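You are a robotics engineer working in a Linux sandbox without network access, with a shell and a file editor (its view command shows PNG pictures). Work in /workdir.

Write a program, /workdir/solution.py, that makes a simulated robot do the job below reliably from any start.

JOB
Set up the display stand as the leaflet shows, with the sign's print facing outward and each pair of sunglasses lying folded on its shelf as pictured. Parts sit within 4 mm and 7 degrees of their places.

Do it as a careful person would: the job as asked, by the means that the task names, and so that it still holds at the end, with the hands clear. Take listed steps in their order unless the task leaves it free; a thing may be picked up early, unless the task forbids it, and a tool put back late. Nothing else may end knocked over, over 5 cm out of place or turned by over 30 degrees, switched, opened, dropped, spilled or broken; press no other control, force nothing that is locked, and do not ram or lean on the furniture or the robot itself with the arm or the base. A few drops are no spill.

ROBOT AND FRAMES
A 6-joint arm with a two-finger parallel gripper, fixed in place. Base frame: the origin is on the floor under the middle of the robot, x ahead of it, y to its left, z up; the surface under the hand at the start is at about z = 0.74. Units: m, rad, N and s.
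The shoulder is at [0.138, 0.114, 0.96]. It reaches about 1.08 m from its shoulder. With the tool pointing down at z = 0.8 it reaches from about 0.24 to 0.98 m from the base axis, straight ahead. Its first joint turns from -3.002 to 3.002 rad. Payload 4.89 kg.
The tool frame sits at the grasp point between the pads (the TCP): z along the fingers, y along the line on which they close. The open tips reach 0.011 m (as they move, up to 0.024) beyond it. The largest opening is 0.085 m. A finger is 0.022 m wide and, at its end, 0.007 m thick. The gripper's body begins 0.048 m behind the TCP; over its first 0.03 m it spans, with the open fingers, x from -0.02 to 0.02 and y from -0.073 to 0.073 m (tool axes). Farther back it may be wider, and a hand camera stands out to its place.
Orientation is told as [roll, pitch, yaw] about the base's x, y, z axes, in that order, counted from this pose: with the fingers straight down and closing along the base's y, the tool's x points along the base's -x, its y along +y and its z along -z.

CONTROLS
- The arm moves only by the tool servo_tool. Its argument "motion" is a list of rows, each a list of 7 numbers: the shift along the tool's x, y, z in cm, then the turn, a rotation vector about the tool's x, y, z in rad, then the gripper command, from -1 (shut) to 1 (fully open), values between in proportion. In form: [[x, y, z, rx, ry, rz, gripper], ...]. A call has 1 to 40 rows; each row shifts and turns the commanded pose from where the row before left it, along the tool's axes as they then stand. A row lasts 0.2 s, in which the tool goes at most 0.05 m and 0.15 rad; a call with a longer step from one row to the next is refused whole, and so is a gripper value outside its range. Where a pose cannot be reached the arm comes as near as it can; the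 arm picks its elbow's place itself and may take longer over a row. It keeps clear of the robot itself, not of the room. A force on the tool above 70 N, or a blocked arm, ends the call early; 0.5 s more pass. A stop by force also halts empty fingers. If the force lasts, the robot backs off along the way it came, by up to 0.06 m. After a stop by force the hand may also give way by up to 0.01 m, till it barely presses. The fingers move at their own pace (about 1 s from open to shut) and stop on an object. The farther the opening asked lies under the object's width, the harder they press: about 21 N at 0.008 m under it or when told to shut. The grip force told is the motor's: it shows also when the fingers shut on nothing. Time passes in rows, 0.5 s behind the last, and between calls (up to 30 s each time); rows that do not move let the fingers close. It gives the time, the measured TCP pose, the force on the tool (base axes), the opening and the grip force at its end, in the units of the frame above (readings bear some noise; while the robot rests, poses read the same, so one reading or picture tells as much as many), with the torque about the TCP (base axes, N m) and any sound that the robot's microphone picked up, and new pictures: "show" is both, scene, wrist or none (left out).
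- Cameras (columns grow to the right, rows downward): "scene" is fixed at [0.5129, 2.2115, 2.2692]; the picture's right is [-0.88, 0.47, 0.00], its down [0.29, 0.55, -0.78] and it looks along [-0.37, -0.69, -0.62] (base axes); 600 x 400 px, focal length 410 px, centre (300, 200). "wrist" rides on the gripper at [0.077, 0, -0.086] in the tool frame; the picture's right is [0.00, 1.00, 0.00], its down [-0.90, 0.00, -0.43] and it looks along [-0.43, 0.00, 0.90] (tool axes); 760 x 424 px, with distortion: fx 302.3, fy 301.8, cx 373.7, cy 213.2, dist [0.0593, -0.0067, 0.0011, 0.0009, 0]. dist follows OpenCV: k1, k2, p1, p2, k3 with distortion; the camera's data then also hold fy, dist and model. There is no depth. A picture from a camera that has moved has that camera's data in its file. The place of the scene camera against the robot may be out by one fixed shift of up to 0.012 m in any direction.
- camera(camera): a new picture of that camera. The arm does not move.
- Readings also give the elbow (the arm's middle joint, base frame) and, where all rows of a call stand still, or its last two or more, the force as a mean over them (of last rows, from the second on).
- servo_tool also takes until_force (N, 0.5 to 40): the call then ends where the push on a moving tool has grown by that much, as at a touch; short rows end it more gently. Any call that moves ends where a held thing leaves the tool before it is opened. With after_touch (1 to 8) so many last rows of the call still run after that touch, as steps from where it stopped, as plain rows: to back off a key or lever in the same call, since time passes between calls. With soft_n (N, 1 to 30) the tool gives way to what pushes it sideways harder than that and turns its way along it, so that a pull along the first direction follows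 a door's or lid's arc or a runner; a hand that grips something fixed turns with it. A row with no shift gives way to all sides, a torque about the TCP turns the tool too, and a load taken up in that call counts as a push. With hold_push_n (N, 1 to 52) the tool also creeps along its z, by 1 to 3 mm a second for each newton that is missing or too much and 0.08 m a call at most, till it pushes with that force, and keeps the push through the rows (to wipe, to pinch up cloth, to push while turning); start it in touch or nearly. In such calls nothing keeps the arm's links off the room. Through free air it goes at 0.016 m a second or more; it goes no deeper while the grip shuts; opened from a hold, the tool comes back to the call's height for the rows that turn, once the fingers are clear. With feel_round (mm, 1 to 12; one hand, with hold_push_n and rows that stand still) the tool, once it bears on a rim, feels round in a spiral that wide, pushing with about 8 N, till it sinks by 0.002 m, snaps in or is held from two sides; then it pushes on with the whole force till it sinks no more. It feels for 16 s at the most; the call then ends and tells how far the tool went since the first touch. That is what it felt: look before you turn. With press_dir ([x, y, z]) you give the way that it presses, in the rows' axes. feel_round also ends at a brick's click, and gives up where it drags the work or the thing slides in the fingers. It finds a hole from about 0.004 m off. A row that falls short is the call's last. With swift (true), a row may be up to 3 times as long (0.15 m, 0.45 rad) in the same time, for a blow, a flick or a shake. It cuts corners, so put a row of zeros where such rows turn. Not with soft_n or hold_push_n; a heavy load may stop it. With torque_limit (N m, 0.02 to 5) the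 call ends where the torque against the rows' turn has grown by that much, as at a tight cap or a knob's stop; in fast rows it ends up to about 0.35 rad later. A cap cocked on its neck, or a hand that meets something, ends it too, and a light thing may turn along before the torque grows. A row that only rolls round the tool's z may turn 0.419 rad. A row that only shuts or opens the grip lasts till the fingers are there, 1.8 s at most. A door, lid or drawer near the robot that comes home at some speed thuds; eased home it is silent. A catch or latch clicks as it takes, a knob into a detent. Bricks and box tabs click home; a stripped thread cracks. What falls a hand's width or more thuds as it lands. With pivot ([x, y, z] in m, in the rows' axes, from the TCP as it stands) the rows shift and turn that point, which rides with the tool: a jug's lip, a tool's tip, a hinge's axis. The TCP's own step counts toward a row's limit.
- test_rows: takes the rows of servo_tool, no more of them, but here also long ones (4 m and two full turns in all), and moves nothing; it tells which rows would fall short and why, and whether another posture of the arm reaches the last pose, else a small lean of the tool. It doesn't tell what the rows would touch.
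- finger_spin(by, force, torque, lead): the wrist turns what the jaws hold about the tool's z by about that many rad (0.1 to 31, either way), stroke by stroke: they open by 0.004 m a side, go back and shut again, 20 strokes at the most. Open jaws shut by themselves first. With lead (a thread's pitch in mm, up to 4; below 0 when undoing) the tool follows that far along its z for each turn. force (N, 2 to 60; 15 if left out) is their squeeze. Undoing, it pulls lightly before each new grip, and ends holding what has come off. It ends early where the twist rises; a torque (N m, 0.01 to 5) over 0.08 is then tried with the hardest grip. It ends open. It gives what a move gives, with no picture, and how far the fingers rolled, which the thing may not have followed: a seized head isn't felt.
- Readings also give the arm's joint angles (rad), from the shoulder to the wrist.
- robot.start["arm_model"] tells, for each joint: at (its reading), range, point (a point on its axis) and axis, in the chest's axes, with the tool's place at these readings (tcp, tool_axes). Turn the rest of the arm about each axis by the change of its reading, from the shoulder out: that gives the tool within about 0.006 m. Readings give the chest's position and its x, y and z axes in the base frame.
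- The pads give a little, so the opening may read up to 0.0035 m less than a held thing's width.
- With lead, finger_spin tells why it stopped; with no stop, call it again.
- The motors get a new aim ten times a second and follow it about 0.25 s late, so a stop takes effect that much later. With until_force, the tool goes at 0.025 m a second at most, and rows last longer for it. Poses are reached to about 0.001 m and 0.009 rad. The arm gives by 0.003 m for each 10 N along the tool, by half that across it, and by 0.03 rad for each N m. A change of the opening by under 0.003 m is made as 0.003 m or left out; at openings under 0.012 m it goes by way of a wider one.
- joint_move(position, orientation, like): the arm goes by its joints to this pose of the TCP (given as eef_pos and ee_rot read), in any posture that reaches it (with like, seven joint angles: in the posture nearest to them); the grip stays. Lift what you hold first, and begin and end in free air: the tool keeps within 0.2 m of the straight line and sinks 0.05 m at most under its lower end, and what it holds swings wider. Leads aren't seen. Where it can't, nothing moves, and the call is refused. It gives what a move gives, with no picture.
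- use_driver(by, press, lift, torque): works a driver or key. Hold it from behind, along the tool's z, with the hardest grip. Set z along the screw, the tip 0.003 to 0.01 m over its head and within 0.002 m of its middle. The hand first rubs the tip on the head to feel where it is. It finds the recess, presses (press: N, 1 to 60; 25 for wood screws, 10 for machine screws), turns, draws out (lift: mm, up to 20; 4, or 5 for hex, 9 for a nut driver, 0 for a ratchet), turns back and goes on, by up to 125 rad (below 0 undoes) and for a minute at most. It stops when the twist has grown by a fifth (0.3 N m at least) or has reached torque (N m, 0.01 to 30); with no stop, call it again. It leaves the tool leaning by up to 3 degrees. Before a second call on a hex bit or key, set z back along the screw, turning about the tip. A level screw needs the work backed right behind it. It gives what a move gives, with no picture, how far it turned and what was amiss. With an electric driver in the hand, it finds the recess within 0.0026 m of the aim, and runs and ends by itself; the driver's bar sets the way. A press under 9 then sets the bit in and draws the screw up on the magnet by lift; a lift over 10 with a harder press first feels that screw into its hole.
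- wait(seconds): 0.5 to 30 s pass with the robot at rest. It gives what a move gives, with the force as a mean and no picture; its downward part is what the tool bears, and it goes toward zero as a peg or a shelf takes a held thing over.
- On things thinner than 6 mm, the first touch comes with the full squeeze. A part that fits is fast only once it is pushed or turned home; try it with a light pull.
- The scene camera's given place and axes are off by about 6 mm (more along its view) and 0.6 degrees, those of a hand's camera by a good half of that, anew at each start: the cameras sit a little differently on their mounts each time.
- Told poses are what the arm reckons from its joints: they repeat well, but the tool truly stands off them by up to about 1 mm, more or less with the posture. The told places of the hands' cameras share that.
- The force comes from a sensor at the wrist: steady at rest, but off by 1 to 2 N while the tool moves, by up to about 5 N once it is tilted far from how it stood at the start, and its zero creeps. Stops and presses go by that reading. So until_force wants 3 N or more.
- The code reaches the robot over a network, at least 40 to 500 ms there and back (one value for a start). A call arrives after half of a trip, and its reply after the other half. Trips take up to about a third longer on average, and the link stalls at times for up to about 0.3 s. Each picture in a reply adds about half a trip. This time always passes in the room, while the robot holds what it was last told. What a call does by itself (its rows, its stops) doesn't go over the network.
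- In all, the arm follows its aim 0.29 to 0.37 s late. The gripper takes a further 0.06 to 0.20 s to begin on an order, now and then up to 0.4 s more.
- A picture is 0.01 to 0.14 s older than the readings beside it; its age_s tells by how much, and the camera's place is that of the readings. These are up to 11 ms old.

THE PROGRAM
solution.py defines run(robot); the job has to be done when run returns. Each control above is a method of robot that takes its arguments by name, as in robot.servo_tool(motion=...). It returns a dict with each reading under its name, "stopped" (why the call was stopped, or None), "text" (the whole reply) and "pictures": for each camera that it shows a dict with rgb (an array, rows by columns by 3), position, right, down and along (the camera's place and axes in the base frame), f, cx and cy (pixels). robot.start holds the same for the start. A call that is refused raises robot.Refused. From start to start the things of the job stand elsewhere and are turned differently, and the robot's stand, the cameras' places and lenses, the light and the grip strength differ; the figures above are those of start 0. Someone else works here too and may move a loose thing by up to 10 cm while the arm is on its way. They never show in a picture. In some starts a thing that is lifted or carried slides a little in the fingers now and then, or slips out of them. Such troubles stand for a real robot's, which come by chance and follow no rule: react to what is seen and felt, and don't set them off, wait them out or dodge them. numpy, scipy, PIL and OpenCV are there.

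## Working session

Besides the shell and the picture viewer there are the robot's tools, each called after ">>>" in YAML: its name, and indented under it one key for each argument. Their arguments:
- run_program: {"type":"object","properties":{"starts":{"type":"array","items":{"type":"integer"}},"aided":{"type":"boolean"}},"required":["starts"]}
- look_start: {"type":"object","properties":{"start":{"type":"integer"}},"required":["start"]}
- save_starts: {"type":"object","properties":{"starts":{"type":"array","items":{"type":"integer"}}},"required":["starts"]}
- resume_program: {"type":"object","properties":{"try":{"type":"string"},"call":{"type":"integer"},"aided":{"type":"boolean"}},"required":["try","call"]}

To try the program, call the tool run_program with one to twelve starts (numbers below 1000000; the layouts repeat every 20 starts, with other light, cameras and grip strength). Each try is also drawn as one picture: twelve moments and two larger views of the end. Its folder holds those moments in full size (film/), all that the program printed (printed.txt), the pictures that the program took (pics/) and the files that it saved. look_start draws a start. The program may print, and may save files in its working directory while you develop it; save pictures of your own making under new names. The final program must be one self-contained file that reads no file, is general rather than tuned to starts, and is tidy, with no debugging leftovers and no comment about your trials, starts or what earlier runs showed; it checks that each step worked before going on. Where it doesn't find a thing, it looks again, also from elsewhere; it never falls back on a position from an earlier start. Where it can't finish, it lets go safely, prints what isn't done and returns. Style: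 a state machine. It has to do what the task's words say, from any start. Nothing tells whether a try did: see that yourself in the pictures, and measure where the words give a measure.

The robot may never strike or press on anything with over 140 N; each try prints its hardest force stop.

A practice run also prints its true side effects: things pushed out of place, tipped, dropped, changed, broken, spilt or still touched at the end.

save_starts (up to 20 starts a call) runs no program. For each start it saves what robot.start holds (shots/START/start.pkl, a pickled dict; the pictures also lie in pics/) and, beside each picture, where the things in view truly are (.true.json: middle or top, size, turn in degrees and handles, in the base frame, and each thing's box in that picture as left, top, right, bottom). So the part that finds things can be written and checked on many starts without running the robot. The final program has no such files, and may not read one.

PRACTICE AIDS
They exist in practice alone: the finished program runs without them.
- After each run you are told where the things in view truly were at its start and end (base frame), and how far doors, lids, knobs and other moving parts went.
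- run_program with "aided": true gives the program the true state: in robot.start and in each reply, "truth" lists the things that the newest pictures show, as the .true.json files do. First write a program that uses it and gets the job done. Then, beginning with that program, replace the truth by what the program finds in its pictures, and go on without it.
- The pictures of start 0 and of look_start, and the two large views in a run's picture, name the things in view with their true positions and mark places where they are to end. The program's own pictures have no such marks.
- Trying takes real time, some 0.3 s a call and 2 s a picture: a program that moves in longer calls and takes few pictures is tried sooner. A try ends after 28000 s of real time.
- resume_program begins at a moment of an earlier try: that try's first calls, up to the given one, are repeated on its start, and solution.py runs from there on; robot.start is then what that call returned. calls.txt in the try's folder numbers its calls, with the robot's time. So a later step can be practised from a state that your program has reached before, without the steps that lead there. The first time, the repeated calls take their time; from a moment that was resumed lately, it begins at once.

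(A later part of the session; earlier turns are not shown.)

```bash
cd /workdir && cat src/b_vision.py
```

```text
# ---------------------------------------------------------------- pictures

class Camera:
    """What is learnt about the hand's camera: its seat on the hand and its colour cast."""

    def __init__(self):
        self.mount = CAMERA_MOUNT
        self.cast = np.zeros(2)
        self.level = 135.0

    def balance(self, views):
        """Takes the table top, the commonest near-grey that is not warm, as neutral."""
        tint = np.concatenate([view.tint()[::4, ::4][view.img[::4, ::4].min(2) > 60] for view in views])
        counts, edges = np.histogramdd(tint, bins=40, range=[(-0.3, 0.1), (-0.25, 0.2)])
        peak = np.unravel_index(cv2.GaussianBlur(counts, (0, 0), 1.5).argmax(), counts.shape)
        self.cast = np.array([(edge[i] + edge[i + 1]) / 2 for edge, i in zip(edges, peak)])
        for view in views:
            view.cues.clear()


def yellowness(img):
    """Near 0.8 on brass in any light; a small glare next to brass is a glint on it."""
    warm = img @ np.float32([0.7, 0.3, 0])
    share = (warm - img[..., 2]) / (warm + 12)
    _, labels, stats, _ = cv2.connectedComponentsWithStats((img[..., 1] > 215).astype(np.uint8))
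    on_brass = np.bincount(labels[cv2.dilate(share, np.ones((5, 5))) > 0.62], minlength=len(stats)) > 2
    glints = (on_brass & (stats[:, cv2.CC_STAT_AREA] < 1500))[labels].astype(np.float32)
    return share + np.maximum(0.75 - share, 0) * np.minimum(1.6 * cv2.GaussianBlur(glints, (0, 0), 0.8), 1)


class View:
    """A picture of the hand's camera with the pose that it was taken from."""

    def __init__(self, camera, reply, load=()):
        picture = reply["pictures"]["wrist"]
        self.camera = camera
        self.tool = tool_pose(reply)
        img = cv2.GaussianBlur(np.asarray(picture["rgb"], np.float32), (0, 0), 0.7)
        self.layers = np.dstack([img, 160 * yellowness(img)])
        self.img = self.layers[..., :3]
        self.focal = np.array([picture["f"], picture.get("fy", picture["f"])])
        self.centre = np.array([picture["cx"], picture["cy"]])
        self.dist = np.array(picture.get("dist", np.zeros(5)), float)
        self.size = np.array(self.img.shape[1::-1])
        self.opening = min(reply["grip_width"], MAX_OPENING)
        self.hand = [box.at(self.tool) for box in finger_boxes(self.opening)]
        self.load = [box.at(self.tool) for box in load]
        self.cues = {}

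    @property
    def eye(self):
        return carry(self.tool, self.camera.mount[:3, 3])

    def project(self, points, mount=None):
        local = carry(inverse(self.tool @ (self.camera.mount if mount is None else mount)), points)
        depth = np.maximum(local[..., 2], 1e-3)
        x, y = np.clip(local[..., 0] / depth, -2, 2), np.clip(local[..., 1] / depth, -2, 2)
        k1, k2, p1, p2, k3 = self.dist
        r2 = x * x + y * y
        gain = 1 + r2 * (k1 + r2 * (k2 + r2 * k3))
        bent = [x * gain + 2 * p1 * x * y + p2 * (r2 + 2 * x * x), y * gain + p1 * (r2 + 2 * y * y) + 2 * p2 * x * y]
        return np.stack(bent, -1) * self.focal + self.centre

    def sees(self, points, blocks=()):
        """Whether each point lies in the picture and behind neither the hand nor one of the blocks."""
        pixels = self.project(points)
        seen = ((pixels > 4) & (pixels < self.size - 5)).all(-1)
        for box in [box.grown(0.7 * MM) for box in self.hand] + list(blocks):
            seen &= ~box.hides(self.eye, points)
        return seen

    @staticmethod
    def sample(image, pixels):
        return cv2.remap(image, pixels.astype(np.float32, copy=False), None, cv2.INTER_LINEAR)

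    def tint(self):
        logs = np.log(self.img + 6)
        return logs[..., [0, 2]] - logs[..., 1:2]

    def beside(self, boxes):
        """A mask of the pixels that show neither the hand, nor its load, nor one of the boxes."""
        free = np.ones(self.img.shape[:2], np.float32)
        for box in self.hand + self.load + list(boxes):
            points = box.grown(1.5 * MM).skin(0.015)
            pixels = self.project(points)
            pixels = pixels[(np.abs(pixels - self.centre) < 2 * self.focal).all(1)]
            if len(pixels):
                cv2.fillConvexPoly(free, cv2.convexHull(pixels.astype(np.int32)), 0)
        return free

    def cue(self, name):
        """How much each pixel looks like the named stuff, from 0 to 1; "not ..." gives the rest."""
        if name.startswith("not "):
            return 1 - self.cue(name[4:])
        if not self.cues:
            self._find_cues()
        return self.cues[name]

    def _find_cues(self):
        red, blue = np.moveaxis(self.tint() - self.camera.cast, 2, 0)
        grey = self.img.mean(2)
        table = (np.abs(red) < 0.04) & (np.abs(blue) < 0.06) & (grey > 60) & (grey < 200)
        level = np.percentile(grey[table], 70) if table.mean() > 0.03 else self.camera.level
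        light, brightest = grey / level, self.img.max(2) / level
        cues = {
            "dark": ramp(brightest, 0.62, 0.42),
            "black": ramp(cv2.erode(brightest, np.ones((4, 4), np.uint8)), 0.75, 0.5),
            "white": ramp(light, 1.12, 1.28) * ramp(red - blue, 0.23, 0.15),
            "walnut": ramp(red, 0.12, 0.2) * ramp(light, 1.25, 1.05) * ramp(blue, -0.8, -0.6),
            "yellow": ramp(blue, -0.55, -0.85) * ramp(red, 0.0, 0.1),
            "pink": ramp(red, 0.2, 0.32) * ramp(blue + 0.2 * red, 0.05, 0.15) * ramp(brightest, 0.6, 0.8),
            "teal": ramp(red, -0.2, -0.45),
        }
        cues["table"] = ramp(np.hypot(red, blue), 0.12, 0.07) * ramp(grey, 35, 55) * (1 - cues["white"])
        self.cues = {name: cue.astype(np.float32) for name, cue in cues.items()}


# ---------------------------------------------------------------- fitting outlines

ANY, BRIGHTER, DARKER, YELLOWER = (0, 0, 0, 0), (1, 1, 1, 0), (-1, -1, -1, 0), (0, 0, 0, 1)


class Edges:
    """Points on a thing's edges, each with the edge's way, the two faces that meet there and its shade.

    The shade is the red, green, blue and yellowness by which the thing differs from what lies beyond the edge.
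    An outline edge counts only where the thing ends against the background, any other while its first face shows.
    """

    FIELDS = ("points", "ways", "faces", "others", "shades", "outline")

    def __init__(self, points, ways, faces, others, shades=ANY, outline=False):
        self.points = np.asarray(points, float)
        self.ways, self.faces, self.others, self.shades = (
            np.broadcast_to(unit(np.asarray(v, float)), (len(points), np.shape(v)[-1]))
            for v in (ways, faces, others, shades))
        self.outline = np.broadcast_to(outline, len(self.points))

    def __add__(self, other):
        return Edges(*(np.concatenate([getattr(self, f), getattr(other, f)]) for f in self.FIELDS))

    def at(self, pose):
        turned = (vectors @ pose[:3, :3].T for vectors in (self.ways, self.faces, self.others))
        return Edges(carry(pose, self.points), *turned, self.shades, self.outline)

    def only(self, keep):
        return Edges(*(getattr(self, f)[keep] for f in self.FIELDS))


class Trace:
    """The contrast that one view shows across each visible edge point of a posed thing.

    Offsets count in pixels, or close up in the grain of the models.
    """

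    STEP = 0.5
    GRAIN = 0.5 * MM

    def __init__(self, view, edges, pose, blocks, reach):
        rot = pose[:3, :3]
        points = carry(pose, edges.points)
        sight = unit(view.eye - points)
        first, second = ((sight * (normals @ rot.T)).sum(1) for normals in (edges.faces, edges.others))
        keep = np.where(edges.outline, first * second < 0, first > 0.1)
        keep &= np.abs((sight * (edges.ways @ rot.T)).sum(1)) < 0.985
        self.in_front = int(keep.sum())
        keep[keep] = view.sees(points[keep], blocks)
        self.view, self.edges, self.points = view, edges.only(keep), points[keep]
        self.count = len(self.points)
        if not self.count:
            return
        self.pixels = view.project(self.points)
        along = unit(view.project(self.points + self.edges.ways @ rot.T * 1e-4) - self.pixels)
        outward = np.where(self.edges.outline[:, None], self.edges.faces + self.edges.others, self.edges.others)
        outward = view.project(self.points + outward @ rot.T * 1e-4) - self.pixels
        self.across = along[:, ::-1] * [1, -1]
        self.across *= np.where((self.across * outward).sum(1) < 0, -1, 1)[:, None]
        self.scale = np.maximum(1, self.GRAIN * view.focal[0] / np.linalg.norm(self.points - view.eye, axis=1))
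        self._read(along, reach)

    def _read(self, along, reach):
        steps = np.arange(-reach - 1, reach + 1.01, self.STEP)
        line = self.pixels[:, None] + steps[:, None] * (self.across * self.scale[:, None])[:, None]
        colour = np.mean([self.view.sample(self.view.layers, line + k * along[:, None]) for k in (-1.5, 0, 1.5)], 0)
        drop = colour[:, :-2] - colour[:, 2:]
        shades = self.edges.shades[:, None]
        size = np.where(shades.any(2), np.maximum((drop * shades).sum(2), 0), np.linalg.norm(drop[..., :3], axis=2))
        size /= np.sqrt(3)
        strongest = cv2.dilate(size, np.ones((1, 13), np.uint8))
        self.steps = steps[1:-1]
        self.contrast = ramp(size, 1.5, 9) * (size / (strongest + 1e-6)) ** 2
        before, after = np.roll(size, 1, 1), np.roll(size, -1, 1)
        peaks = (size > before) & (size >= after)
        peaks[:, [0, -1]] = False
        self.peak_weight = self.contrast * peaks
        self.peak_at = self.steps + self.STEP * peaks * (after - before) / (2 * (2 * size - before - after) + 1e-9)

    def offsets(self, points, mount=None):
        """How far across the edges these points show from the traced ones."""
        return ((self.view.project(points, mount) - self.pixels) * self.across).sum(1) / self.scale

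    def slopes(self, moves):
        return np.stack([self.offsets(self.points + move * 1e-4) for move in moves], 1) / 1e-4

    def match(self, expected, width):
        """The offset of the likeliest edge near each expected offset, and how far to trust it."""
        odds = self.peak_weight * np.exp(-0.5 * ((self.peak_at - expected[:, None]) / width) ** 2)
        total = odds.sum(1)
        return (odds * self.peak_at).sum(1) / (total + 1e-9), total / (total + 0.25)

    def hits(self):
        return (self.peak_weight * (np.abs(self.peak_at) < 1.2)).max(1) > 0.3


class Fit:
    """A pose with the share of its edges that the views confirm, all and the last alone, and the share they show."""

    def __init__(self, pose, quality=0.0, latest=0.0, shown=0.0):
        self.pose, self.quality, self.latest, self.shown = pose, quality, latest, shown


def best_shift(traces, slopes, rng):
    """Searches the moves, in units of their leeway, for the one that lays most edges on contrast."""
    contrast = np.concatenate([trace.contrast for trace in traces]).astype(np.float32)
    steps, rows = traces[0].steps, np.arange(len(contrast))
    mean, spread = np.zeros(slopes.shape[1]), np.eye(slopes.shape[1])
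    for blur in (4, 3, 2, 1.5, 1):
        smooth = cv2.GaussianBlur(contrast, (25, 1), blur)
        tries = rng.multivariate_normal(mean, spread, 500)
        tries[0] = mean
        index = np.clip(np.rint((tries @ slopes.T - steps[0]) / Trace.STEP), 0, len(steps) - 1).astype(int)
        scores = smooth[rows, index].mean(1) * np.exp(-0.015 * (tries ** 2).sum(1))
        elite = tries[np.argsort(-scores)[:20]]
        mean = elite[:5].mean(0)
        spread = np.atleast_2d(np.cov(elite.T)) * 1.5 + 1e-4 * np.eye(len(mean))
    return mean


def fit_pose(edges, pose, views, leeway, blocks=(), own=(), axes=np.eye(3), about=None, held=False):
    """Moves a pose onto the pictures' edges.

    The leeway is three shifts (mm) and three turns (degrees) in the given axes. Blocks stand in the room and may
    hide edges; so may the thing's own boxes, which move with it, and the hand's load, unless the thing is held.
    """
    leeway = np.array(leeway) * np.repeat([MM, DEG], 3)
    free = np.nonzero(leeway)[0]
    about = pose[:3, 3] if about is None else about
    rng = np.random.default_rng(0)
    state = np.zeros(len(free))

    def posed():
        step = np.zeros(6)
        step[free] = state * leeway[free]
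        return shifted(swung(pose, about, axes @ step[3:]), axes @ step[:3])

    def read(reach):
        now = posed()
        hiding = [*blocks, *(box.at(now) for box in own)]
        traces = [Trace(view, edges, now, hiding + ([] if held else view.load), reach) for view in views]
        return [trace for trace in traces if trace.count], max(trace.count / max(trace.in_front, 1) for trace in traces)

    for widths, reach in (((), 30), ((2, 1.5, 1, 1), 8), ((1, 0.8, 0.7, 0.7), 5)):
        traces, _ = read(reach)
        if sum(trace.count for trace in traces) < 12:
            return Fit(pose)
        slopes = [trace.slopes([axes[:, i] if i < 3 else np.cross(axes[:, i - 3], trace.points - about)
                                for i in free]) * leeway[free] for trace in traces]
        every = np.concatenate(slopes)
        step = np.zeros(len(free)) if widths else best_shift(traces, every, rng)
        for width in widths:
            found, trust = np.concatenate([trace.match(s @ step, width) for trace, s in zip(traces, slopes)], 1)
            weighted = every.T * trust * min(1, 40 / len(every))
            stiffness = weighted @ every / 0.25 + np.eye(len(free))
            step = np.linalg.solve(stiffness, weighted @ found / 0.25 - state)
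        state = state + step
    traces, shown = read(5)
    if not traces:
        return Fit(pose)
    hits = [trace.hits() for trace in traces]
    return Fit(posed(), np.concatenate(hits).mean(), hits[-1].mean() * (traces[-1].view is views[-1]), shown)


def calibrate(camera, edges, views, poses):
    """Finds the camera's seat from views of one level thing, each with its own fit; gives the thing's Fit."""
    start, first = camera.mount, frame(poses[-1][:3, 3], turn(z=heading(poses[-1][:, 0])))
    state = np.zeros(10)
    doubt = np.repeat([8 * MM, 0.8 * DEG], 3)

    def unpack(x):
        return start @ frame(x[:3], turn(*x[3:6])), frame(first[:3, 3] + x[6:9], turn(z=x[9]) @ first[:3, :3])

    for width in (1.5, 1.5, 1, 0.7):
        traces = [trace for trace in (Trace(v, edges, p, (), 6) for v, p in zip(views, poses)) if trace.count]
        matches = [trace.match(np.zeros(trace.count), width) for trace in traces]

        def misses(x):
            mount, pose = unpack(x)
            return np.concatenate([x[:6] / doubt] + [
                np.sqrt(trust) * (trace.offsets(carry(pose, trace.edges.points), mount) - found)
                for trace, (found, trust) in zip(traces, matches)])

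        state = least_squares(misses, state, x_scale=1e-3, loss="soft_l1").x
        camera.mount, pose = unpack(state)
        poses = [pose] * len(views)
    traces = [Trace(view, edges, pose, (), 5) for view in views]
    return Fit(pose, min(trace.hits().mean() for trace in traces if trace.count))


# ---------------------------------------------------------------- searching for things

class Chart:
    """A patch of the room seen from above: the views' cues, laid onto level planes."""

    def __init__(self, views, middle, radius, cell):
        self.views, self.cell = views, cell
        self.pad = int(0.25 / cell)
        self.size = 2 * int(radius / cell) + 1
        steps = (np.arange(self.size + 2 * self.pad) - self.size // 2 - self.pad) * cell
        self.xs, self.ys = middle[0] + steps, middle[1] + steps
        self.index = np.stack(np.meshgrid(*[np.arange(len(steps)) / 4] * 2), -1).astype(np.float32)
        self.ignore(())

    def ignore(self, boxes):
        """Leaves out the pixels that these boxes account for."""
        self.free = [view.beside(boxes) for view in self.views]
        self.layers = {}

    def layer(self, cue, level):
        """The views' mean cue on the plane at so many cells' height; 0.4 where no view shows it."""
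        if (cue, level) not in self.layers:
            x, y = np.meshgrid(self.xs[::4], self.ys[::4], indexing="ij")
            plane = np.stack([x, y, np.full_like(x, level * self.cell)], -1)
            total, seen = 0.2, 0.5
            for view, free in zip(self.views, self.free):
                pixels = View.sample(view.project(plane).astype(np.float32), self.index)
                total = total + View.sample(view.cue(cue) * free, pixels)
                seen = seen + View.sample(free, pixels)
            self.layers[cue, level] = total / seen
        return self.layers[cue, level]

    def clearings(self, height):
        """Places on the bare table, and how far it is bare round each."""
        bare = self.layer("table", round(height / self.cell)) > 0.65
        room = cv2.distanceTransform(bare.astype(np.uint8), cv2.DIST_L2, 5)[::4, ::4] * self.cell
        i, j = np.nonzero(room)
        return np.stack([self.xs[4 * i], self.ys[4 * j], np.full(len(i), height)], 1), room[i, j]

    def score(self, marks, pose):
        """For each cell, how well a thing of this height and turn would suit the cues there."""
        result = np.ones((self.size, self.size), np.float32)
        for cue, points in marks:
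            total = np.zeros_like(result)
            spots = carry(pose, points) / self.cell
            for (i, j), level in zip(np.rint(spots[:, :2]).astype(int) + self.pad, np.rint(spots[:, 2] / 2) * 2):
                total += self.layer(cue, level)[i:i + self.size, j:j + self.size]
            result *= total / len(points)
        return result ** (1 / len(marks))

    def search(self, marks, rests, count):
        """The best few places for a thing that lies in one of the given rests: [(score, pose)]."""
        best, which = np.zeros((self.size, self.size), np.float32), np.zeros((self.size, self.size), int)
        for number, rest in enumerate(rests):
            score = self.score(marks, rest)
            which[score > best] = number
            best = np.maximum(best, score)
        found, apart = [], int(0.015 / self.cell)
        for _ in range(count):
            i, j = np.unravel_index(best.argmax(), best.shape)
            place = [self.xs[i + self.pad], self.ys[j + self.pad], 0]
            found.append((float(best[i, j]), shifted(rests[which[i, j]], place)))
            best[max(i - apart, 0):i + apart + 1, max(j - apart, 0):j + apart + 1] = 0
        return found
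```

```bash
cd /workdir && cat src/c_models.py
```

```text
# ---------------------------------------------------------------- the parts

TABLE = 0.74
TRAY_FLOOR = 0.745
BASE_TOP = 0.768


def spots(xs, ys, zs):
    """A grid of points, from millimetres."""
    return np.array([[x, y, z] for x in xs for y in ys for z in zs], float) * MM


def loop_edges(corners, step, hollow=False, shade=ANY):
    """The upper edge of a wall that runs anticlockwise through the corners (millimetres)."""
    corners = np.asarray(corners, float) * MM
    points, ways = [], []
    for a, b in zip(corners, np.roll(corners, -1, 0)):
        count = max(1, round(np.linalg.norm(b - a) / step))
        points += [a + (b - a) * (i + 0.5) / count for i in range(count)]
        ways += [unit(b - a)] * count
    return Edges(points, ways, UP, unit(np.cross(ways, UP)) * (-1 if hollow else 1), shade)


def rounded(corners):
    """A closed line with twice the corners, on a smooth curve through the given ones."""
    ahead, beyond, behind = (np.roll(corners, step, 0) for step in (-1, -2, 1))
    return np.stack([corners, (9 * (corners + ahead) - beyond - behind) / 16], 1).reshape(-1, 3)


def oblong(x, y, z, length, width, radius=0):
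    """Corners of a level oblong, which may be rounded."""
    corners = []
    for quarter, (i, j) in enumerate(((1, 1), (-1, 1), (-1, -1), (1, -1))):
        for angle in (np.linspace(0, 1, 4 if radius else 1) + quarter) * np.pi / 2:
            corners.append([x + i * (length / 2 - radius) + radius * np.cos(angle),
                            y + j * (width / 2 - radius) + radius * np.sin(angle), z])
    return corners


def box_edges(box, counts, shade=ANY, bevel=0.0):
    """The outline of a block, with so many points on each edge along x, y and z; its upright ends may be bevelled."""
    parts, size = [], box.high - box.low
    for axis, count in enumerate(counts):
        a, b = (axis + 1) % 3, (axis + 2) % 3
        for i in (-1, 1):
            for j in (-1, 1):
                points = np.tile((box.low + box.high) / 2, (count, 1))
                points[:, axis] += np.linspace(-1, 1, count) * max(size[axis] / 2 - 2 * MM, 0.5 * MM)
                points[:, [a, b]] += (size[[a, b]] - bevel * (axis != 2)) * [i / 2, j / 2]
                parts.append(Edges(points, np.eye(3)[axis], i * np.eye(3)[a], j * np.eye(3)[b], shade, True))
    return sum(parts[1:], parts[0])


def bar_edges(start, end, width, thickness, shade):
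    """The long sides of a flat bar between two points (millimetres)."""
    way = unit(np.subtract(end, start))
    across = unit(np.cross(UP, way))
    bar = block((0, np.linalg.norm(np.subtract(end, start))), (-width / 2, width / 2), (-thickness / 2, thickness / 2))
    pose = frame(np.array(start) * MM, np.stack([way, across, np.cross(way, across)], 1))
    return box_edges(bar, (round(bar.high[0] / (8 * MM)), 0, 0), shade).at(pose)


class Grip:
    """A way to take a part: the tool's pose in the part's frame, and the openings before, on and after it.

    A grip on a fallen part does not lead to the seat: the part is set down on the table, with the roll at which it
    lands. One with a pivot lands on that far edge first, and is then laid over it like a page.
    """

    def __init__(self, tips, rot, openings, cost=0.0, lands=None, pivot=None):
        self.opening, self.width, self.release = np.array(openings) * MM
        self.tips = np.array(tips) * MM
        self.pose = frame(self.tips - rot[:, 2] * tip_reach(self.width), rot)
        self.cost, self.lands, self.pivot = cost, lands, pivot

    def squared(self, hold):
        """A part's pose in the tool's frame after the pads have centred it and turned it flat against them."""
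        pitch = rotvec(hold[:3, :3] @ self.pose[:3, :3])[1]
        rot = turn(y=pitch) @ self.pose[:3, :3].T
        return frame(carry(hold, self.pose[:3, 3]) * [1, 0, 1] - rot @ self.pose[:3, 3], rot)


def from_above(count):
    return [turn(z=2 * np.pi * i / count) @ FINGERS_DOWN for i in range(count)]


def aslant(corner, up, side, tilt=50):
    """Fingertips and axes of a hand that leans to one side, camera uppermost, with its pads' lowest corner there."""
    x, z = np.array([[np.sin(tilt * DEG), -np.cos(tilt * DEG)], [-np.cos(tilt * DEG), -np.sin(tilt * DEG)]]) @ [up, side]
    return np.add(corner, 11 * x), np.stack([x, np.cross(z, x), z], 1)


class Fall:
    """A way in which a part may come to lie, rolled about its x. Without grips it has to be tipped over."""

    def __init__(self, roll, marks, edges, play, grips=()):
        self.lean = turn(x=roll * DEG)
        self.marks, self.edges, self.play, self.grips = marks, edges, play, grips


class Part:
    """A thing on the table. Its frame lies in its middle, with z up as it stands in the display.

    It rides with its holder, which is the hand, the base, or None while it lies loose. Twins counts the turns about
    z that leave it the same, and depth is how far it sinks into its seat. Marks are the cues to search for, and
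    rests the poses in which it is laid out. Play is how far a loose one may lie off the pose found, in its own
    axes, and slack how far a held one may lie off its grip, in the tool's (millimetres and degrees).
    """

    twins = 1
    depth = 0
    lean = np.eye(3)
    play = (4, 4, 2, 0, 0, 8)
    slack = (0.6, 0.5, 0.6, 0.5, 0.6, 0.6)
    falls = ()
    support = tray = holder = local = None

    @property
    def pose(self):
        return self.local if self.holder is None else self.holder.pose @ self.local

    def put(self, pose, holder=None):
        self.holder, self.local = holder, pose if holder is None else inverse(holder.pose) @ pose

    def solids(self):
        return [] if self.local is None else [box.at(self.pose) for box in self.boxes]

    def heights(self, pose):
        """The heights of its lowest and highest corners in this pose."""
        corners = np.concatenate([carry(pose, box.corners()) for box in self.boxes])
        return corners[:, 2].min(), corners[:, 2].max()

    def alike(self, pose):
        """The poses in which the part looks as it does in this one."""
        return [pose @ frame(rot=turn(z=2 * np.pi * i / self.twins)) for i in range(self.twins)]

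    def way(self, pose):
        """The marks, edges, play and grips for this pose: the part's own while it is upright, else a fall's."""
        return max([self, *self.falls], key=lambda way: pose[2, :3] @ way.lean[2])

    def lying(self, floor, span, step, lean=np.eye(3)):
        """Its poses on a floor, at some lean and turned about the vertical in steps (degrees)."""
        height = floor - self.heights(frame(rot=lean))[0]
        return [frame(UP * height, turn(z=angle * DEG) @ lean) for angle in np.arange(0, span, step)]

    def corrected(self, pose, views):
        """The pose, with what the outline alone leaves open."""
        return pose


class Base(Part):
    name = "base"
    HOLES = {"short": (-56, -50), "medium": (56, 4), "tall": (-56, 58)}
    SLOT = (66, -62)
    TOP = 14

    def __init__(self):
        self.boxes = [block((-110, 110), (-90, 90), (-14, 14))]
        self.edges = loop_edges(oblong(0, 0, self.TOP, 219.5, 179.5, 12), 12 * MM)
        self.edges += loop_edges(oblong(*self.SLOT, self.TOP, 71.5, 6.2), 6 * MM, True, BRIGHTER)
        for hole in self.HOLES.values():
            self.edges += loop_edges(oblong(*hole, self.TOP, 13, 13), 4 * MM, True, BRIGHTER)
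        around = np.concatenate([spots((-122, 122), range(-75, 76, 30), [-6]),
                                 spots(range(-90, 91, 30), (-102, 102), [-6])])
        holes = np.concatenate([spots([x], [y], [self.TOP]) for x, y in self.HOLES.values()]
                               + [spots((40, 66, 92), [self.SLOT[1]], [self.TOP])])
        self.marks = [("walnut", spots((-100, -70, -30, 10, 40, 70, 100), (-80, -30, 25, 80), [self.TOP])),
                      ("not walnut", around), ("dark", holes)]
        self.rests = self.lying(TABLE, 360, 4)


class Leaflet(Part):
    """The leaflet is a tent card; its frame lies in the middle of the front's lower edge."""

    name = "leaflet"

    def __init__(self):
        lean = frame(rot=turn(x=-26.8 * DEG))
        self.boxes = [block((-212, 212), (-2, 30), (0, 297)).at(lean), block((-212, 212), (110, 200), (0, 240))]
        margin = np.concatenate([spots(range(-200, 201, 40), [0], [8]), spots((-202, 202), [0], range(30, 151, 30))])
        self.marks = [("white", carry(lean, margin)), ("not white", spots(range(-200, 201, 40), [-12], [0])),
                      ("not white", carry(lean, spots((-224, 224), [0], range(0, 121, 30))))]
        self.rests = [frame(UP * TABLE, turn(z=angle * DEG)) for angle in range(0, 360, 3)]


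class Tray(Part):
    """Its frame lies on the table under its middle; fittings are the blocks that stand in it."""

    def __init__(self, fittings):
        self.edges = box_edges(block((-125, 125), (-135, 135), (0, 11)), (25, 27, 0), YELLOWER)
        rims = [block((121 * side, 125 * side), (-135, 135), (0, 11)) for side in (1, -1)]
        rims += [block((-125, 125), (131 * side, 135 * side), (0, 11)) for side in (1, -1)]
        self.boxes = [block((-125, 125), (-135, 135), (0, 5))] + rims + fittings


class PostTray(Tray):
    name = "post tray"
    HOLDERS = {"short": (-95, -83), "medium": (-95, 0), "tall": (-95, 83)}

    def __init__(self):
        holders = [block((x - 12, x + 12), (y - 12, y + 12), (5, 23)) for x, y in self.HOLDERS.values()]
        rails = [block((x - 3, x + 3), (y - 15, y + 15), (5, 20)) for x in (-25, 85) for y in (-83, 0, 83)]
        super().__init__(holders + rails)


class SampleTray(Tray):
    name = "sample tray"
    HOLDER = (95, 0)

    def __init__(self):
        super().__init__([block((87, 103), (-40, 40), (5, 19))])


class Post(Part):
    twins = 4
    depth = 20 * MM

    def __init__(self, base, tray, size, length):
        self.name, self.support, self.tray, self.top = size + " post", base, tray, length / 2
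        top = self.top
        self.place = frame(np.array([*base.HOLES[size], base.TOP + top]) * MM - UP * self.depth)
        self.home = frame(np.array([*tray.HOLDERS[size], 5 + top]) * MM)
        self.boxes = [block((-6, 6), (-6, 6), (-top, top))]
        outline = box_edges(self.boxes[0], (6, 6, 8 + length // 20), YELLOWER, 0.7 * MM)
        self.edges = outline.only(outline.points[:, 2] < (top - 1) * MM)
        self.edges += loop_edges(oblong(0, 0, top - 0.3, 11.4, 11.4), 3 * MM)
        self.marks = [("yellow", spots([0], [0], np.linspace(24 - top, top - 3, 6))),
                      ("yellow", spots([0], [0], (top - 11, top - 3))),
                      ("not yellow", spots([0], [0], (top + 18, top + 26))),
                      ("not yellow", spots((-14, 14), (-14, 14), (top - 4, 24 - top)))]
        self.rests = self.lying(TRAY_FLOOR, 90, 30)
        openings = 44, 12, 34
        self.grips = [Grip((0, 0, max(top - 33, 27 - top)), rot, openings) for rot in from_above(4)]
        marks = [("yellow", spots([0], [3], np.linspace(3 - top, top - 3, 8))),
                 ("yellow", spots([0], [3], (4 - top, top - 4))),
                 ("not yellow", spots([0], [0], (-top - 10, top + 10))),
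                 ("not yellow", spots((-16, 16), [0], (5 - top, 0, top - 5)))]
        grips = [Grip(*aslant((0, -4.5, 0), (0, 1, 0), UP * end, tilt), (opening, 12, 34), cost + (opening < 30), roll)
                 for end, upright in ((1, 0), (-1, 180)) for opening in (34, 24)
                 for tilt, cost, roll in ((50, 0, upright), (0, 5, 90))]
        self.falls = [Fall(90, marks, box_edges(self.boxes[0], (4, 4, 8 + length // 10), YELLOWER), (4, 4, 4, 6, 6, 0), grips)]

    def seat(self):
        return self.support.pose @ self.place


class Sign(Part):
    """The print is on the upper half of the face towards -y."""

    name = "sign"
    twins_in_tray = 2
    depth = 20 * MM
    slack = (0.8, 0.5, 0.6, 0.5, 1, 1.5)

    def __init__(self, base, tray):
        self.support, self.tray = base, tray
        self.place = frame(np.array([*base.SLOT, base.TOP + 31]) * MM - UP * self.depth)
        self.home = frame(np.array([*tray.HOLDER, 36]) * MM, turn(z=np.pi / 2))
        self.boxes = [block((-35, 35), (-2.5, 2.5), (-31, 31))]
        self.edges = box_edges(self.boxes[0], (14, 2, 14), DARKER)
        face = spots((-28, -14, 0, 14, 28), [0], (-10, 2, 14, 26))
        self.marks = [("black", face), ("black", face), ("not black", spots((-47, 47), [0], (-10, 10, 28))),
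                      ("not black", spots((-25, 0, 25), (-30, 30), (-10, 28)))]
        self.rests = self.lying(TRAY_FLOOR, 180, 7.5)
        openings = 85, 70, 82
        self.grips = [Grip((0, 0, 1), turn(z=side * np.pi / 2) @ FINGERS_DOWN, openings, cost)
                      for side, cost in ((1, 0), (-1, 1))]
        marks = [("black", spots((-30, -15, 0, 15, 30), [0], (-26, -13, 0, 13, 26))),
                 ("not black", np.concatenate([spots((-42, 42), [0], (-24, 0, 24)), spots((-28, 0, 28), [0], (-38, 38))]))]
        self.falls = [Fall(180, [(cue, -points) for cue, points in self.marks], self.edges, self.play,
                           [Grip(*aslant((0, -9, 9), -UP, (0, -1, 0)), openings, 0, -90)])]
        for side, ends in ((-1, ((1, 0),)), (1, ((1, 0), (-1, 180)))):
            grips = [Grip(*aslant((0, -side, 0), (0, side, 0), UP * end, tilt), (82, 70, 82), cost, roll)
                     for end, upright in ends for tilt, cost, roll in ((50, 0, upright), (0, 5, 90 * side))]
            self.falls.append(Fall(90 * side, marks, self.edges, (4, 3, 4, 4, 8, 4), grips))

    def seat(self):
        return self.support.pose @ self.place

    def corrected(self, pose, views):
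        """The pose, or that half turn of it which has the print where the views show brighter lines."""
        poses = [pose @ frame(rot=np.diag(signs)) for signs in ((1, 1, 1), (-1, -1, 1), (-1, 1, -1), (1, -1, -1))]
        votes = [0.1 * way[2, 2] for way in poses]
        for number, way in enumerate(poses):
            lines = [carry(way, spots(range(-26, 27, 2), [-2.5], rows)) for rows in ((27, 17, 15), (-5, -8, -11))]
            for view in views:
                seen = view.sees(lines[0], view.load) & view.sees(lines[1], view.load)
                if unit(view.eye - way[:3, 3]) @ way[:3, 1] < -0.2 and seen.mean() > 0.3:
                    ink, blank = (view.sample(view.layers, view.project(line[seen])[None])[..., :3].mean()
                                  for line in lines)
                    votes[number] += np.clip(np.log((ink + 6) / (blank + 6)) - 0.25, -0.25, 0.5)
        return poses[int(np.argmax(votes))]


class Shelf(Part):
    twins = 2
    depth = 14 * MM
    play = (4, 4, 3, 5, 3, 8)

    def __init__(self, post):
        self.name, self.support = "shelf for the " + post.name, post
        self.boxes = [block((-79, 79), (-24, 24), (4, 11)), block((-9, 9), (-9, 9), (-11, 4))]
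        self.edges = box_edges(self.boxes[0], (18, 12, 1), BRIGHTER)
        self.marks = [("white", spots((-70, -45, -15, 15, 45, 70), (-16, 0, 16), [11])),
                      ("not white", spots((-88, 88), (-16, 0, 16), [11])),
                      ("not white", spots(range(-70, 71, 28), (-33, 33), [11]))]
        self.rests = self.lying(TRAY_FLOOR, 180, 4)
        self.grips = [Grip((x, 0, z), rot, (opening, 48, 62), abs(x) / 30 + cost)
                      for rot in from_above(2) for x in (0, -20, 20, -40, 40)
                      for z, opening, cost in ((-3, 66, 0), (-3, 57, 0.3), (2, 56, 0.8), (5.5, 56, 1.1))]
        grips = [Grip(*aslant((58 * end, 0, 9.8), -UP, (end, 0, 0)), (62, 48, 66), 0, 0, (-79 * end, 0, 4)) for end in (1, -1)]
        grips += [Grip(*aslant((x, 0, 9.8), -UP, (end, 0, 0), 0), (58, 48, 62), 5, 180) for end in (1, -1) for x in (-35, 35)]
        self.falls = [Fall(roll, self.marks, self.edges, self.play, grips if roll == 180 else ()) for roll in (45, -45, 180)]

    def seat(self):
        post = self.support
        return frame(carry(post.pose, UP * (post.top - 4) * MM), post.support.pose[:3, :3])


class Glasses(Part):
    """Folded, lenses up, the brow towards +y. A model is the outline of one lens, the height of the middle over the
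    floor with lenses up and with lenses down, and the bend and the width of an arm."""

    SLIM = ([[63.0, 1.0, 0.4], [63.4, 9.1, 2.8], [57.9, 16.0, 5.8], [45.8, 18.2, 7.4], [36.0, 18.3, 8.6],
             [26.7, 17.1, 8.4], [16.8, 14.4, 8.0], [10.3, 8.5, 6.2], [10.7, 1.0, 3.9], [13.8, -5.5, 2.0],
             [17.9, -11.9, -0.1], [25.4, -17.1, -2.2], [36.0, -18.1, -3.0], [46.9, -17.5, -3.8],
             [58.0, -14.6, -4.2], [62.3, -6.8, -2.2]], 18, 4.6, (31, 9.5), 6.5)
    BOLD = ([[59.5, 1.0, 2.3], [60.2, 8.2, 4.2], [56.3, 14.5, 6.9], [45.1, 16.3, 9.3], [36.0, 16.5, 10.6],
             [27.3, 15.9, 10.8], [17.8, 13.9, 10.7], [9.9, 8.6, 8.9], [9.2, 1.0, 6.6], [12.4, -5.9, 4.2],
             [16.4, -13.0, 2.0], [24.3, -18.7, -0.2], [36.0, -18.9, -0.3], [47.6, -18.5, -2.2],
             [55.8, -13.2, -1.6], [58.2, -5.6, 0.5]], 20, 6.5, (35, 6.5), 8)
    SHADES = {"yellow": (0.55, 0.35, -0.75, 0), "teal": (-0.8, 0.45, 0.45, 0), "pink": (0.85, -0.5, -0.05, 0)}
    FORWARD = 4.4
    RAKE = 19
    play = (4, 4, 3, 4, 3, 8)
    slack = (1.5, 1.5, 1.5, 3, 3, 2)

    def __init__(self, shelf, colour, model):
        lens, self.below, front, bend, width = model
        self.name, self.support, shade = colour + " sunglasses", shelf, self.SHADES[colour]
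        self.boxes = [block((-72, 72), (-20, 20), (-self.below, -5.5)),
                      block((-72, 72), (-21, 21), (-3, front)).at(frame(rot=turn(x=self.RAKE * DEG)))]
        lens = rounded(np.array(lens))
        left, right = (loop_edges(outline, 10 * MM, True, shade) for outline in (lens, (lens * [-1, 1, 1])[::-1]))
        self.edges = lenses = left + right
        rim = (lenses.points - lenses.others * 1.5 * MM)[::4]
        self.marks = [(colour, np.concatenate([rim, spots((-68, 68), [13], [0]), spots([0], [7], [8])])),
                      ("dark", (lenses.points + lenses.others * 7 * MM)[::4]),
                      ("not " + colour, spots((-36, 36), [0], [4]))]
        self.rests = self.lying(TRAY_FLOOR, 360, 5)
        self.grips = [Grip((x, 0, z - self.below), rot, (60, 41, 56), float(x * rot[0, 0] < 0) + cost)
                      for x in (-36, 36) for rot in from_above(2) for z, cost in ((7, 0), (15, 4))]

        backs = Edges(lenses.points - UP * 3 * MM, lenses.ways, -UP, lenses.others, shade)
        edges, arms = lenses + backs.only(backs.points[:, 1] < 5 * MM), []
        for side, height in ((1, 1), (-1, 6)):
            corners = np.array([[69, 15, 9 + height / 3], [-bend[0], bend[1], height], [-66, -11, 2]]) * [side, 1, 1]
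            corners -= UP * self.below
            for start, end in zip(corners, corners[1:]):
                edges += bar_edges(start, end, width, 3, shade)
                arms.append(np.linspace(start, end, 4) * MM)
        marks = [(colour, np.concatenate(arms)), (colour, rim),
                 ("not " + colour, np.concatenate([spots((-84, 84), [0], [-5]), spots((-45, 0, 45), (-30, 30), (-26, 16))]))]
        self.falls = [Fall(roll, marks, edges, (4, 4, 4, 10, 5, 5)) for roll in (65, -97)]
        up = turn(x=(180 - self.RAKE) * DEG)[2]
        grips = [Grip(*aslant(up * (1 - front) + (x * end, 0, 0), up, (end, 0, 0), tilt), (58, 43, 60), cost, roll, pivot)
                 for end in (1, -1)
                 for x, tilt, cost, roll, pivot in ((45, 50, 0, self.RAKE * -1, (-72 * end, 0, -12)),
                                                    (47, 0, 5, 180 - self.RAKE, None), (-25, 0, 5, 180 - self.RAKE, None))]
        self.falls.append(Fall(180 - self.RAKE, marks, edges, self.play, grips))

    def seat(self):
        level = frame(self.support.pose[:3, 3], self.support.seat()[:3, :3])
        return level @ frame(np.array([0, -self.FORWARD, 8 + self.below]) * MM)
```

```bash
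cd /workdir && cat src/d_arm.py
```

```text
# ---------------------------------------------------------------- the arm

SHOULDER = np.array([0.06, 0.0, 0.96])
WRIST_RANGE = 2.95
FULL_STRETCH = 0.81


def posture(pose):
    """The first and the last joint's angle at a tool pose, and how far upper arm and forearm stretch for it."""
    wrist = carry(pose, -UP * 0.242) - SHOULDER
    pan = heading(wrist) - np.arcsin(min(1.0, 0.134 / np.hypot(*wrist[:2])))
    side = np.array([-np.sin(pan), np.cos(pan), 0])
    link = unit(np.cross(pose[:3, 2], side))
    return pan, np.arctan2(pose[:3, 1] @ link, -pose[:3, 0] @ link), np.linalg.norm(wrist - 0.134 * side - 0.1 * link)


def within_reach(pose):
    """The pose, drawn in towards the robot as far as needed."""
    while posture(pose)[2] > FULL_STRETCH - 0.01:
        pose = shifted(pose, -0.01 * unit(pose[:3, 3] * [1, 1, 0]))
    return pose


def tool_angles(pose):
    """Roll, pitch and yaw of a tool pose, the yaw counted on the side that the wrist can reach."""
    angles = Rotation.from_matrix(pose[:3, :3] @ FINGERS_DOWN).as_euler("xyz")
    pan, twist, _ = posture(pose)
    angles[2] = pan - twist + wrap(angles[2] - pan + twist)
    return angles


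def between(start, end, shares):
    """Tool poses at these shares of the straight way from one pose to another."""
    first, last = tool_angles(start), tool_angles(end)
    return [frame(start[:3, 3] + (end - start)[:3, 3] * share,
                  Rotation.from_euler("xyz", first + (last - first) * share).as_matrix() @ FINGERS_DOWN)
            for share in shares]


def viewpoint(target, distance, yaw, tilt):
    """The tool pose from which the camera looks at a point, tilted so far from straight down."""
    rot = turn(z=yaw) @ turn(y=25.4 * DEG - tilt) @ FINGERS_DOWN
    return frame(target - rot @ carry(CAMERA_MOUNT, UP * distance), rot)


class Arm:
    """Moves the tool. Rows add up on the commanded pose, which the rounded readings only scatter about."""

    def __init__(self, robot):
        self.robot, self.reading = robot, robot.start
        self.camera = Camera()
        self.command = 1.0
        self.aim, self.samples = self.pose, 1

    @property
    def pose(self):
        return tool_pose(self.reading)

    @property
    def opening(self):
        return min(self.reading["grip_width"], MAX_OPENING)

    def send(self, rows, **options):
        """Runs rows of shifts (m) and turns; tells whether they ran to their end."""
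        for first in range(0, len(rows), 40):
            some = np.array(rows[first:first + 40], float)
            motion = [[*(row[:3] * 100).tolist(), *row[3:].tolist(), self.command] for row in some]
            self.reading = self.robot.servo_tool(motion=motion, **options)
            for row in some:
                self.aim = self.aim @ frame(row[:3], turn(*row[3:]))
            done = not self.reading["stopped"] and "out of reach" not in self.reading["text"]
            distance, angle = gap(self.aim, self.pose)
            if not done or distance > 3 * MM or angle > 1.2 * DEG:
                self.aim, self.samples = self.pose, 1
            elif some.any():
                self.samples = min(self.samples + 1, 4)
                off = inverse(self.aim) @ self.pose
                self.aim = self.aim @ frame(off[:3, 3] / self.samples, turn(*rotvec(off[:3, :3]) / self.samples))
            if not done:
                return False
        return True

    def move(self, *poses, speed=0.2, **options):
        """Goes through the poses in straight lines, easing in and out of each."""
        rows, here = [], self.aim
        for pose in poses:
            eighths = between(here, pose, np.linspace(0, 1, 9))
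            distance, angle = 8 * np.max([gap(a, b) for a, b in zip(eighths, eighths[1:])], 0)
            steps = max(distance / (0.2 * speed), angle / 0.14)
            pace = np.ones(max(1, int(np.ceil(steps))))
            if steps > 1 and speed > 0.05:
                pace = np.concatenate([[0.3, 0.7], pace[1:], [0.7, 0.3]])
            for ahead in between(here, pose, np.cumsum(pace) / pace.sum()):
                step = inverse(here) @ ahead
                rows.append([*step[:3, 3], *rotvec(step[:3, :3])])
                here = ahead
        return self.send(rows, **options)

    def rise(self, height, speed=0.1, **options):
        return self.move(shifted(self.aim, UP * height), speed=speed, **options)

    def set_opening(self, width):
        command = float(np.clip(2 * width / MAX_OPENING - 1, -1, 1))
        if command != self.command:
            self.command = command
            self.send([np.zeros(6)])

    def look(self, load):
        self.send([np.zeros(6)], show="wrist")
        return View(self.camera, self.reading, load)
```

```bash
cd /workdir && sed -n 1,300p src/e_job.py
```

```text
# ---------------------------------------------------------------- the job

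class Hand:
    """The room that the hand takes at some opening, as points in the tool's frame."""

    def __init__(self, opening):
        self.fingers = np.concatenate([box.skin(5 * MM) for box in finger_boxes(opening)])
        self.body = np.concatenate([box.skin(12 * MM) for box in BODY_BOXES])


def clearance(points, solids):
    """How far the points keep from the solids and the table."""
    return min([points[:, 2].min() - TABLE] + [box.distance(points).min() for box in solids])


class Job:
    """The state machine: each state is a method that gives the next one."""

    def __init__(self, robot):
        self.arm = Arm(robot)
        self.base, self.leaflet = Base(), Leaflet()
        self.posts = [Post(self.base, size, length) for size, length in (("short", 50), ("medium", 85), ("tall", 120))]
        self.sign = Sign(self.base)
        self.shelves = [Shelf(post) for post in self.posts]
        self.glasses = [Glasses(shelf, colour, model) for shelf, colour, model in zip(
            self.shelves, ("yellow", "teal", "pink"), (Glasses.SLIM, Glasses.BOLD, Glasses.SLIM))]
        self.parts = self.posts + [self.sign] + self.shelves + self.glasses
        self.part = self.grip = self.twin = self.hold = self.origin = None
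        self.views, self.snags = [], []
        self.tries, self.hands = {}, {}

    def run(self):
        state = self.find_base
        while state:
            state = state()

    # ------------------------------------------------------------ book-keeping

    def may_try(self, step, limit):
        """Counts a try of a step for the part in hand, and tells whether it is within the limit."""
        key = step, self.part
        self.tries[key] = self.tries.get(key, 0) + 1
        return self.tries[key] <= limit

    def hand(self, opening):
        key = round(opening / MM)
        if key not in self.hands:
            self.hands[key] = Hand(key * MM)
        return self.hands[key]

    def solids(self, *but):
        return [box for part in [self.base, self.leaflet] + self.parts if part not in but for box in part.solids()]

    def held(self):
        return next((part for part in self.parts if part.holder is self.arm), None)

    def load(self):
        """The held part's boxes in the tool's frame."""
        part = self.held()
        return [box.at(part.local) for box in part.boxes] if part else []

    def holding(self):
        over = self.arm.opening - self.grip.width
        return -3.5 * MM < over < 2 * MM

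    def goal(self):
        return self.part.alike(self.part.seat())[self.twin]

    def seated(self, part, slack=1.0):
        """Whether a part lies in its place."""
        if part.pose is None or part.support is not self.base and part.support.holder is not self.base:
            return False
        gaps = [gap(part.pose, seat) for seat in part.alike(part.seat())]
        return any(distance < 3 * MM * slack and angle < 5 * DEG * slack for distance, angle in gaps)

    # ------------------------------------------------------------ moving

    def bulk(self):
        """Points all over the hand and its load, in the tool's frame."""
        hand = self.hand(self.arm.opening)
        return np.concatenate([hand.fingers[::3], hand.body] + [box.grown(5 * MM).skin(6 * MM) for box in self.load()])

    def travel(self, target, speed=0.2):
        """Goes to a pose, up and over whatever is in the way."""
        start, points, solids = self.arm.aim, self.bulk(), self.solids(self.held())
        height = max(start[2, 3], target[2, 3])
        while True:
            rise, over = (shifted(pose, UP * (height - pose[2, 3])) for pose in (start, target))
            swept = np.concatenate([carry(pose, points) for pose in between(rise, over, np.linspace(0, 1, 14))])
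            if height > 1.15 or min(clearance(swept, solids), swept[:, 2].min() - BASE_TOP) > 0.012:
                break
            height += 0.01
        corners = [pose for pose in (rise, over) if min(gap(pose, start)[0], gap(pose, target)[0]) > 2 * MM]
        return self.arm.move(*corners, target, speed=speed)

    def plan(self, part):
        """The best grip on a loose part, the seat's twin that goes with it, and what they cost."""
        def cost(pose, opening, solids):
            hand = self.hand(opening)
            room = min(clearance(carry(pose, hand.fingers), solids), clearance(carry(pose, hand.body), solids) - 5 * MM)
            wrist = wrist_turn(pose)
            return 3 * ramp(room, 5 * MM, 0) + 20 * (room < 0) + 0.2 * wrist + 50 * (wrist > WRIST_RANGE)

        around, beside, choices = self.solids(part) + self.snags, self.solids(part, part.support), []
        for grip in part.grips:
            pick = cost(part.pose @ grip.pose, grip.opening, around) + grip.cost
            choices += [(pick + cost(seat @ grip.pose, grip.release, beside), grip, twin)
                        for twin, seat in enumerate(part.alike(part.seat()))]
        return min(choices, key=lambda choice: choice[0])

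    # ------------------------------------------------------------ looking

    def look(self):
        return self.arm.look(self.load())

    def view_from(self, pose):
        """A picture from this pose, or from as far above it as the hand has room."""
        points, solids = self.bulk(), self.solids(self.held())
        while clearance(carry(pose, points), solids) < 8 * MM and pose[2, 3] < 1.15:
            pose = shifted(pose, UP * 0.01)
        self.travel(pose)
        return self.look()

    def sweep(self):
        """Pictures of the table on both sides of the base."""
        sides = heading(self.base.pose[:3, 3]) + np.linspace(-40, 40, 7) * DEG
        return [self.view_from(viewpoint(np.array([radius * np.cos(side), radius * np.sin(side), TABLE]), 0.49, side, 15 * DEG))
                for side, radius in zip(sides, (0.68, 0.57) * 4)]

    def look_round(self, spot, distance=0.32):
        """Pictures of one place from four sides."""
        return [self.view_from(viewpoint(spot, distance, heading(spot) + yaw * DEG, tilt * DEG))
                for yaw, tilt in ((80, 22), (0, 25), (0, 0), (-80, 22))]

    def refit(self, part, views, leeway, pose=None, **options):
        """Fits a part; others may hide its edges, and so may the block that a post or the sign stands in."""
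        pose = part.pose if pose is None else pose
        blocks = [box.grown(1.5 * MM) for box in self.solids(part, self.base, self.leaflet, self.held())]
        if isinstance(part, (Post, Sign)) and part.holder is not self.arm and slant(pose) < 20 * DEG:
            blocks.append(Box([-0.06, -0.06, 0], [0.06, 0.06, BASE_TOP + MM], frame([*pose[:2, 3], 0])))
        return fit_pose(part.edges, pose, views, leeway, blocks, held=part.holder is self.arm, **options)

    def refit_loose(self, part, views, pose=None, share=1.0):
        """Fits a loose part with a share of its play; it is taken as level unless it plainly leans."""
        pose = part.pose if pose is None else pose
        play = np.multiply(part.play, share)
        fit = self.refit(part, views, play, pose, axes=pose[:3, :3])
        if 0.01 * DEG < slant(fit.pose) < 3 * DEG:
            level = frame(fit.pose[:3, 3], turn(z=heading(fit.pose[:, 0])))
            fit = self.refit(part, views, play * (0.5, 0.5, 0.5, 0, 0, 0.5), level)
        fit.pose = part.corrected(fit.pose, views)
        return fit

    def refit_held(self, view):
        """Finds how the part lies between the fingers; it is taken to have slid only where the picture says so."""
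        part, tool = self.part, self.arm.pose
        options = {"axes": tool[:3, :3], "about": carry(tool, UP * 5 * MM)}
        fit = self.refit(part, [view], part.slack, tool @ self.hold, **options)
        note("held", part, fit, tool, old=tool @ self.hold)
        if fit.quality < 0.85:
            slim = isinstance(part, (Post, Sign))
            starts = [shifted(tool @ frame(rot=turn(y=pitch * DEG)) @ self.hold, -UP * drop * MM)
                      for drop in (0, 10) for pitch in ((0,) if slim else (0, -10, 10, -20, 20))]
            leeway = np.maximum(part.slack, (0, 0, 5, 0, 0, 0) if slim else (3, 0, 5, 0, 6, 0))
            slid = max((self.refit(part, [view], leeway, pose, **options) for pose in starts), key=lambda f: f.quality)
            note("  wide", part, slid, tool, old=tool @ self.hold)
            if slid.quality > max(fit.quality + 0.12, 0.7):
                fit, self.hold = slid, inverse(tool) @ slid.pose
        if fit.quality > 0.5:
            part.put(fit.pose, self.arm)
        return fit.quality > 0.5

    def refit_stand(self, views, pose=None, leeway=(3, 3, 0.3, 0, 0, 2)):
        """Fits the base together with what is mounted on it."""
        base = self.base
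        mounted = [part for part in self.parts if part.holder is base]
        edges = sum((part.edges.at(part.local) for part in mounted), base.edges)
        own = [box.at(part.local) for part in mounted for box in part.boxes if part not in self.glasses] + base.boxes
        own = [box.grown(-0.7 * MM) for box in own]
        own += [Box(part.boxes[0].low, part.boxes[0].high * [1, 1, -0.5], part.local)
                for part in mounted if part in self.glasses]
        blocks = [box.grown(2 * MM) for box in self.solids(base, self.leaflet, self.held(), *mounted)]
        fit = fit_pose(edges, base.pose if pose is None else pose, views, leeway, blocks, own)
        note("stand", base, fit)
        if fit.quality > 0.65:
            base.put(fit.pose)
        return fit.quality > 0.65

    def locate_stand(self, views):
        """Fits the stand where it was, or else where these views show it."""
        if self.refit_stand(views):
            return True
        mounted = [part for part in self.parts if part.holder is self.base]
        marks = self.base.marks + [(part.marks[0][0], carry(part.local, part.marks[0][1])) for part in mounted]
        places = Chart(views, self.base.pose[:3, 3], 0.2, 4 * MM).search(marks, self.base.rests, 4)
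        return any(self.refit_stand(views, pose, (6, 6, 0.5, 0, 0, 4)) for _, pose in places)

    def locate(self, part, chart):
        """Searches a chart for a loose part: in its seat, as it is laid out, then as it may have fallen."""
        part.put(None)
        skip = [self.base] + ([] if part in self.shelves else self.shelves)
        chart.ignore([box.grown(4 * MM) for box in self.solids(*skip)])
        best, found = 0.45, None
        if self.tries.get(("insert", part)):
            found = self.refit_loose(part, chart.views, part.seat())
            best, found = (found.quality, found) if found.quality > 0.65 else (best, None)
        for rests, share in [(part.rests, (1.2, 1.2, 0.2, 0, 0, 1))] + [(way, 1.2) for way in (part.rests, *part.falls)]:
            if best > 0.68:
                break
            for score, pose in chart.search(part.marks, rests, 5):
                for angle in ((0, 30, 60) if isinstance(part, Post) else (0,)) if score > 0.62 else ():
                    fit = self.refit_loose(part, chart.views, pose @ frame(rot=turn(z=angle * DEG)), share)
                    if score * fit.quality > best:
                        best, found = score * fit.quality, fit
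        if found:
            part.put(found.pose)
            note("found", part, found, extra="merit %.2f slant %.0f" % (best, slant(found.pose) / DEG))
        return bool(found)

    # ------------------------------------------------------------ states: getting to know the table

    def find_base(self):
        """Looks round from the start until the base shows."""
        start = shifted(self.arm.pose, UP * max(0.0, 1.1 - self.arm.pose[2, 3]))
        self.arm.move(start)
        views = []
        for angle in (0, -70, -140, 70):
            self.arm.move(frame(start[:3, 3], turn(z=angle * DEG) @ start[:3, :3]))
            views.append(self.look())
            self.arm.camera.balance(views)
            for score, pose in Chart(views, start[:3, 3], 0.55, 4 * MM).search(self.base.marks, self.base.rests, 4):
                fit = self.refit(self.base, views[-1:], (10, 10, 6, 0.5, 0.5, 4), pose)
                if fit.quality > 0.85 and fit.shown > 0.5:
                    self.base.put(fit.pose)
                    return self.learn_camera
        return self.give_up

    def learn_camera(self):
        """Surveys the table, then learns the camera's seat from views all round the base."""
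        if not self.may_try("learn", 3):
            return self.give_up
        camera, base = self.arm.camera, self.base
        camera.mount = CAMERA_MOUNT
        views = self.sweep()
        camera.balance(views)
        chart = Chart(views, base.pose[:3, 3], 0.55, 4 * MM)
        self.leaflet.put(chart.search(self.leaflet.marks, self.leaflet.rests, 1)[0][1])
        base.put(chart.search(base.marks, base.rests, 1)[0][1])
        top = carry(base.pose, UP * base.TOP * MM)
        for yaw, tilt, distance in ((90, 25, 0.27), (0, 30, 0.25), (0, 0, 0.3), (-90, 25, 0.27), (-160, 10, 0.27)):
            views.append(self.view_from(viewpoint(top, distance, heading(top) + yaw * DEG, tilt * DEG)))
        fits = [self.refit(base, [view], (10, 10, 6, 0.5, 0.5, 4)) for view in views]
        good = [i for i, fit in enumerate(fits) if fit.quality > 0.7 and fit.shown > 0.4]
        if len(views) - 5 not in good[-5:-4]:
            return self.learn_camera
        fit = calibrate(camera, base.edges, [views[i] for i in good], [fits[i].pose for i in good])
        note("calibrated", base, fit)
        if fit.quality < 0.7:
            return self.learn_camera
        base.put(fit.pose)
        return self.take_stock(views)

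    def survey(self):
        """Looks over the whole table again."""
        if not self.may_try("survey", 3):
            return self.give_up
        self.arm.set_opening(MAX_OPENING)
        views = self.sweep()
        self.locate_stand(views)
        return self.take_stock(views)

    def take_stock(self, views):
        """Finds all loose parts in these views."""
        loose = [part for part in self.glasses + self.shelves + [self.sign] + self.posts[::-1] if part.holder is None]
        for part in loose:
            part.put(None)
        chart = Chart(views, self.base.pose[:3, 3], 0.55, 4 * MM)
        for part in loose:
            self.locate(part, chart)
        return self.choose

    def seek(self):
        """Looks for a part round the place where it last was."""
        if not self.may_try("seek", 8):
            return self.give_up
        spot = np.array([*self.part.pose[:2, 3], BASE_TOP])
        self.part.put(self.part.pose)
        self.snags = []
        self.travel(shifted(self.arm.aim, UP * 0.04))
        self.arm.set_opening(MAX_OPENING)
        views = self.look_round(spot)
        self.part.put(None)
        if gap(frame(spot), self.base.pose)[0] < 0.2:
            self.locate_stand(views)
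        return self.choose if self.locate(self.part, Chart(views, spot, 0.22, 3 * MM)) else self.survey

    # ------------------------------------------------------------ states: one part after the other

    def choose(self):
        """Takes up the leaflet's next step."""
```

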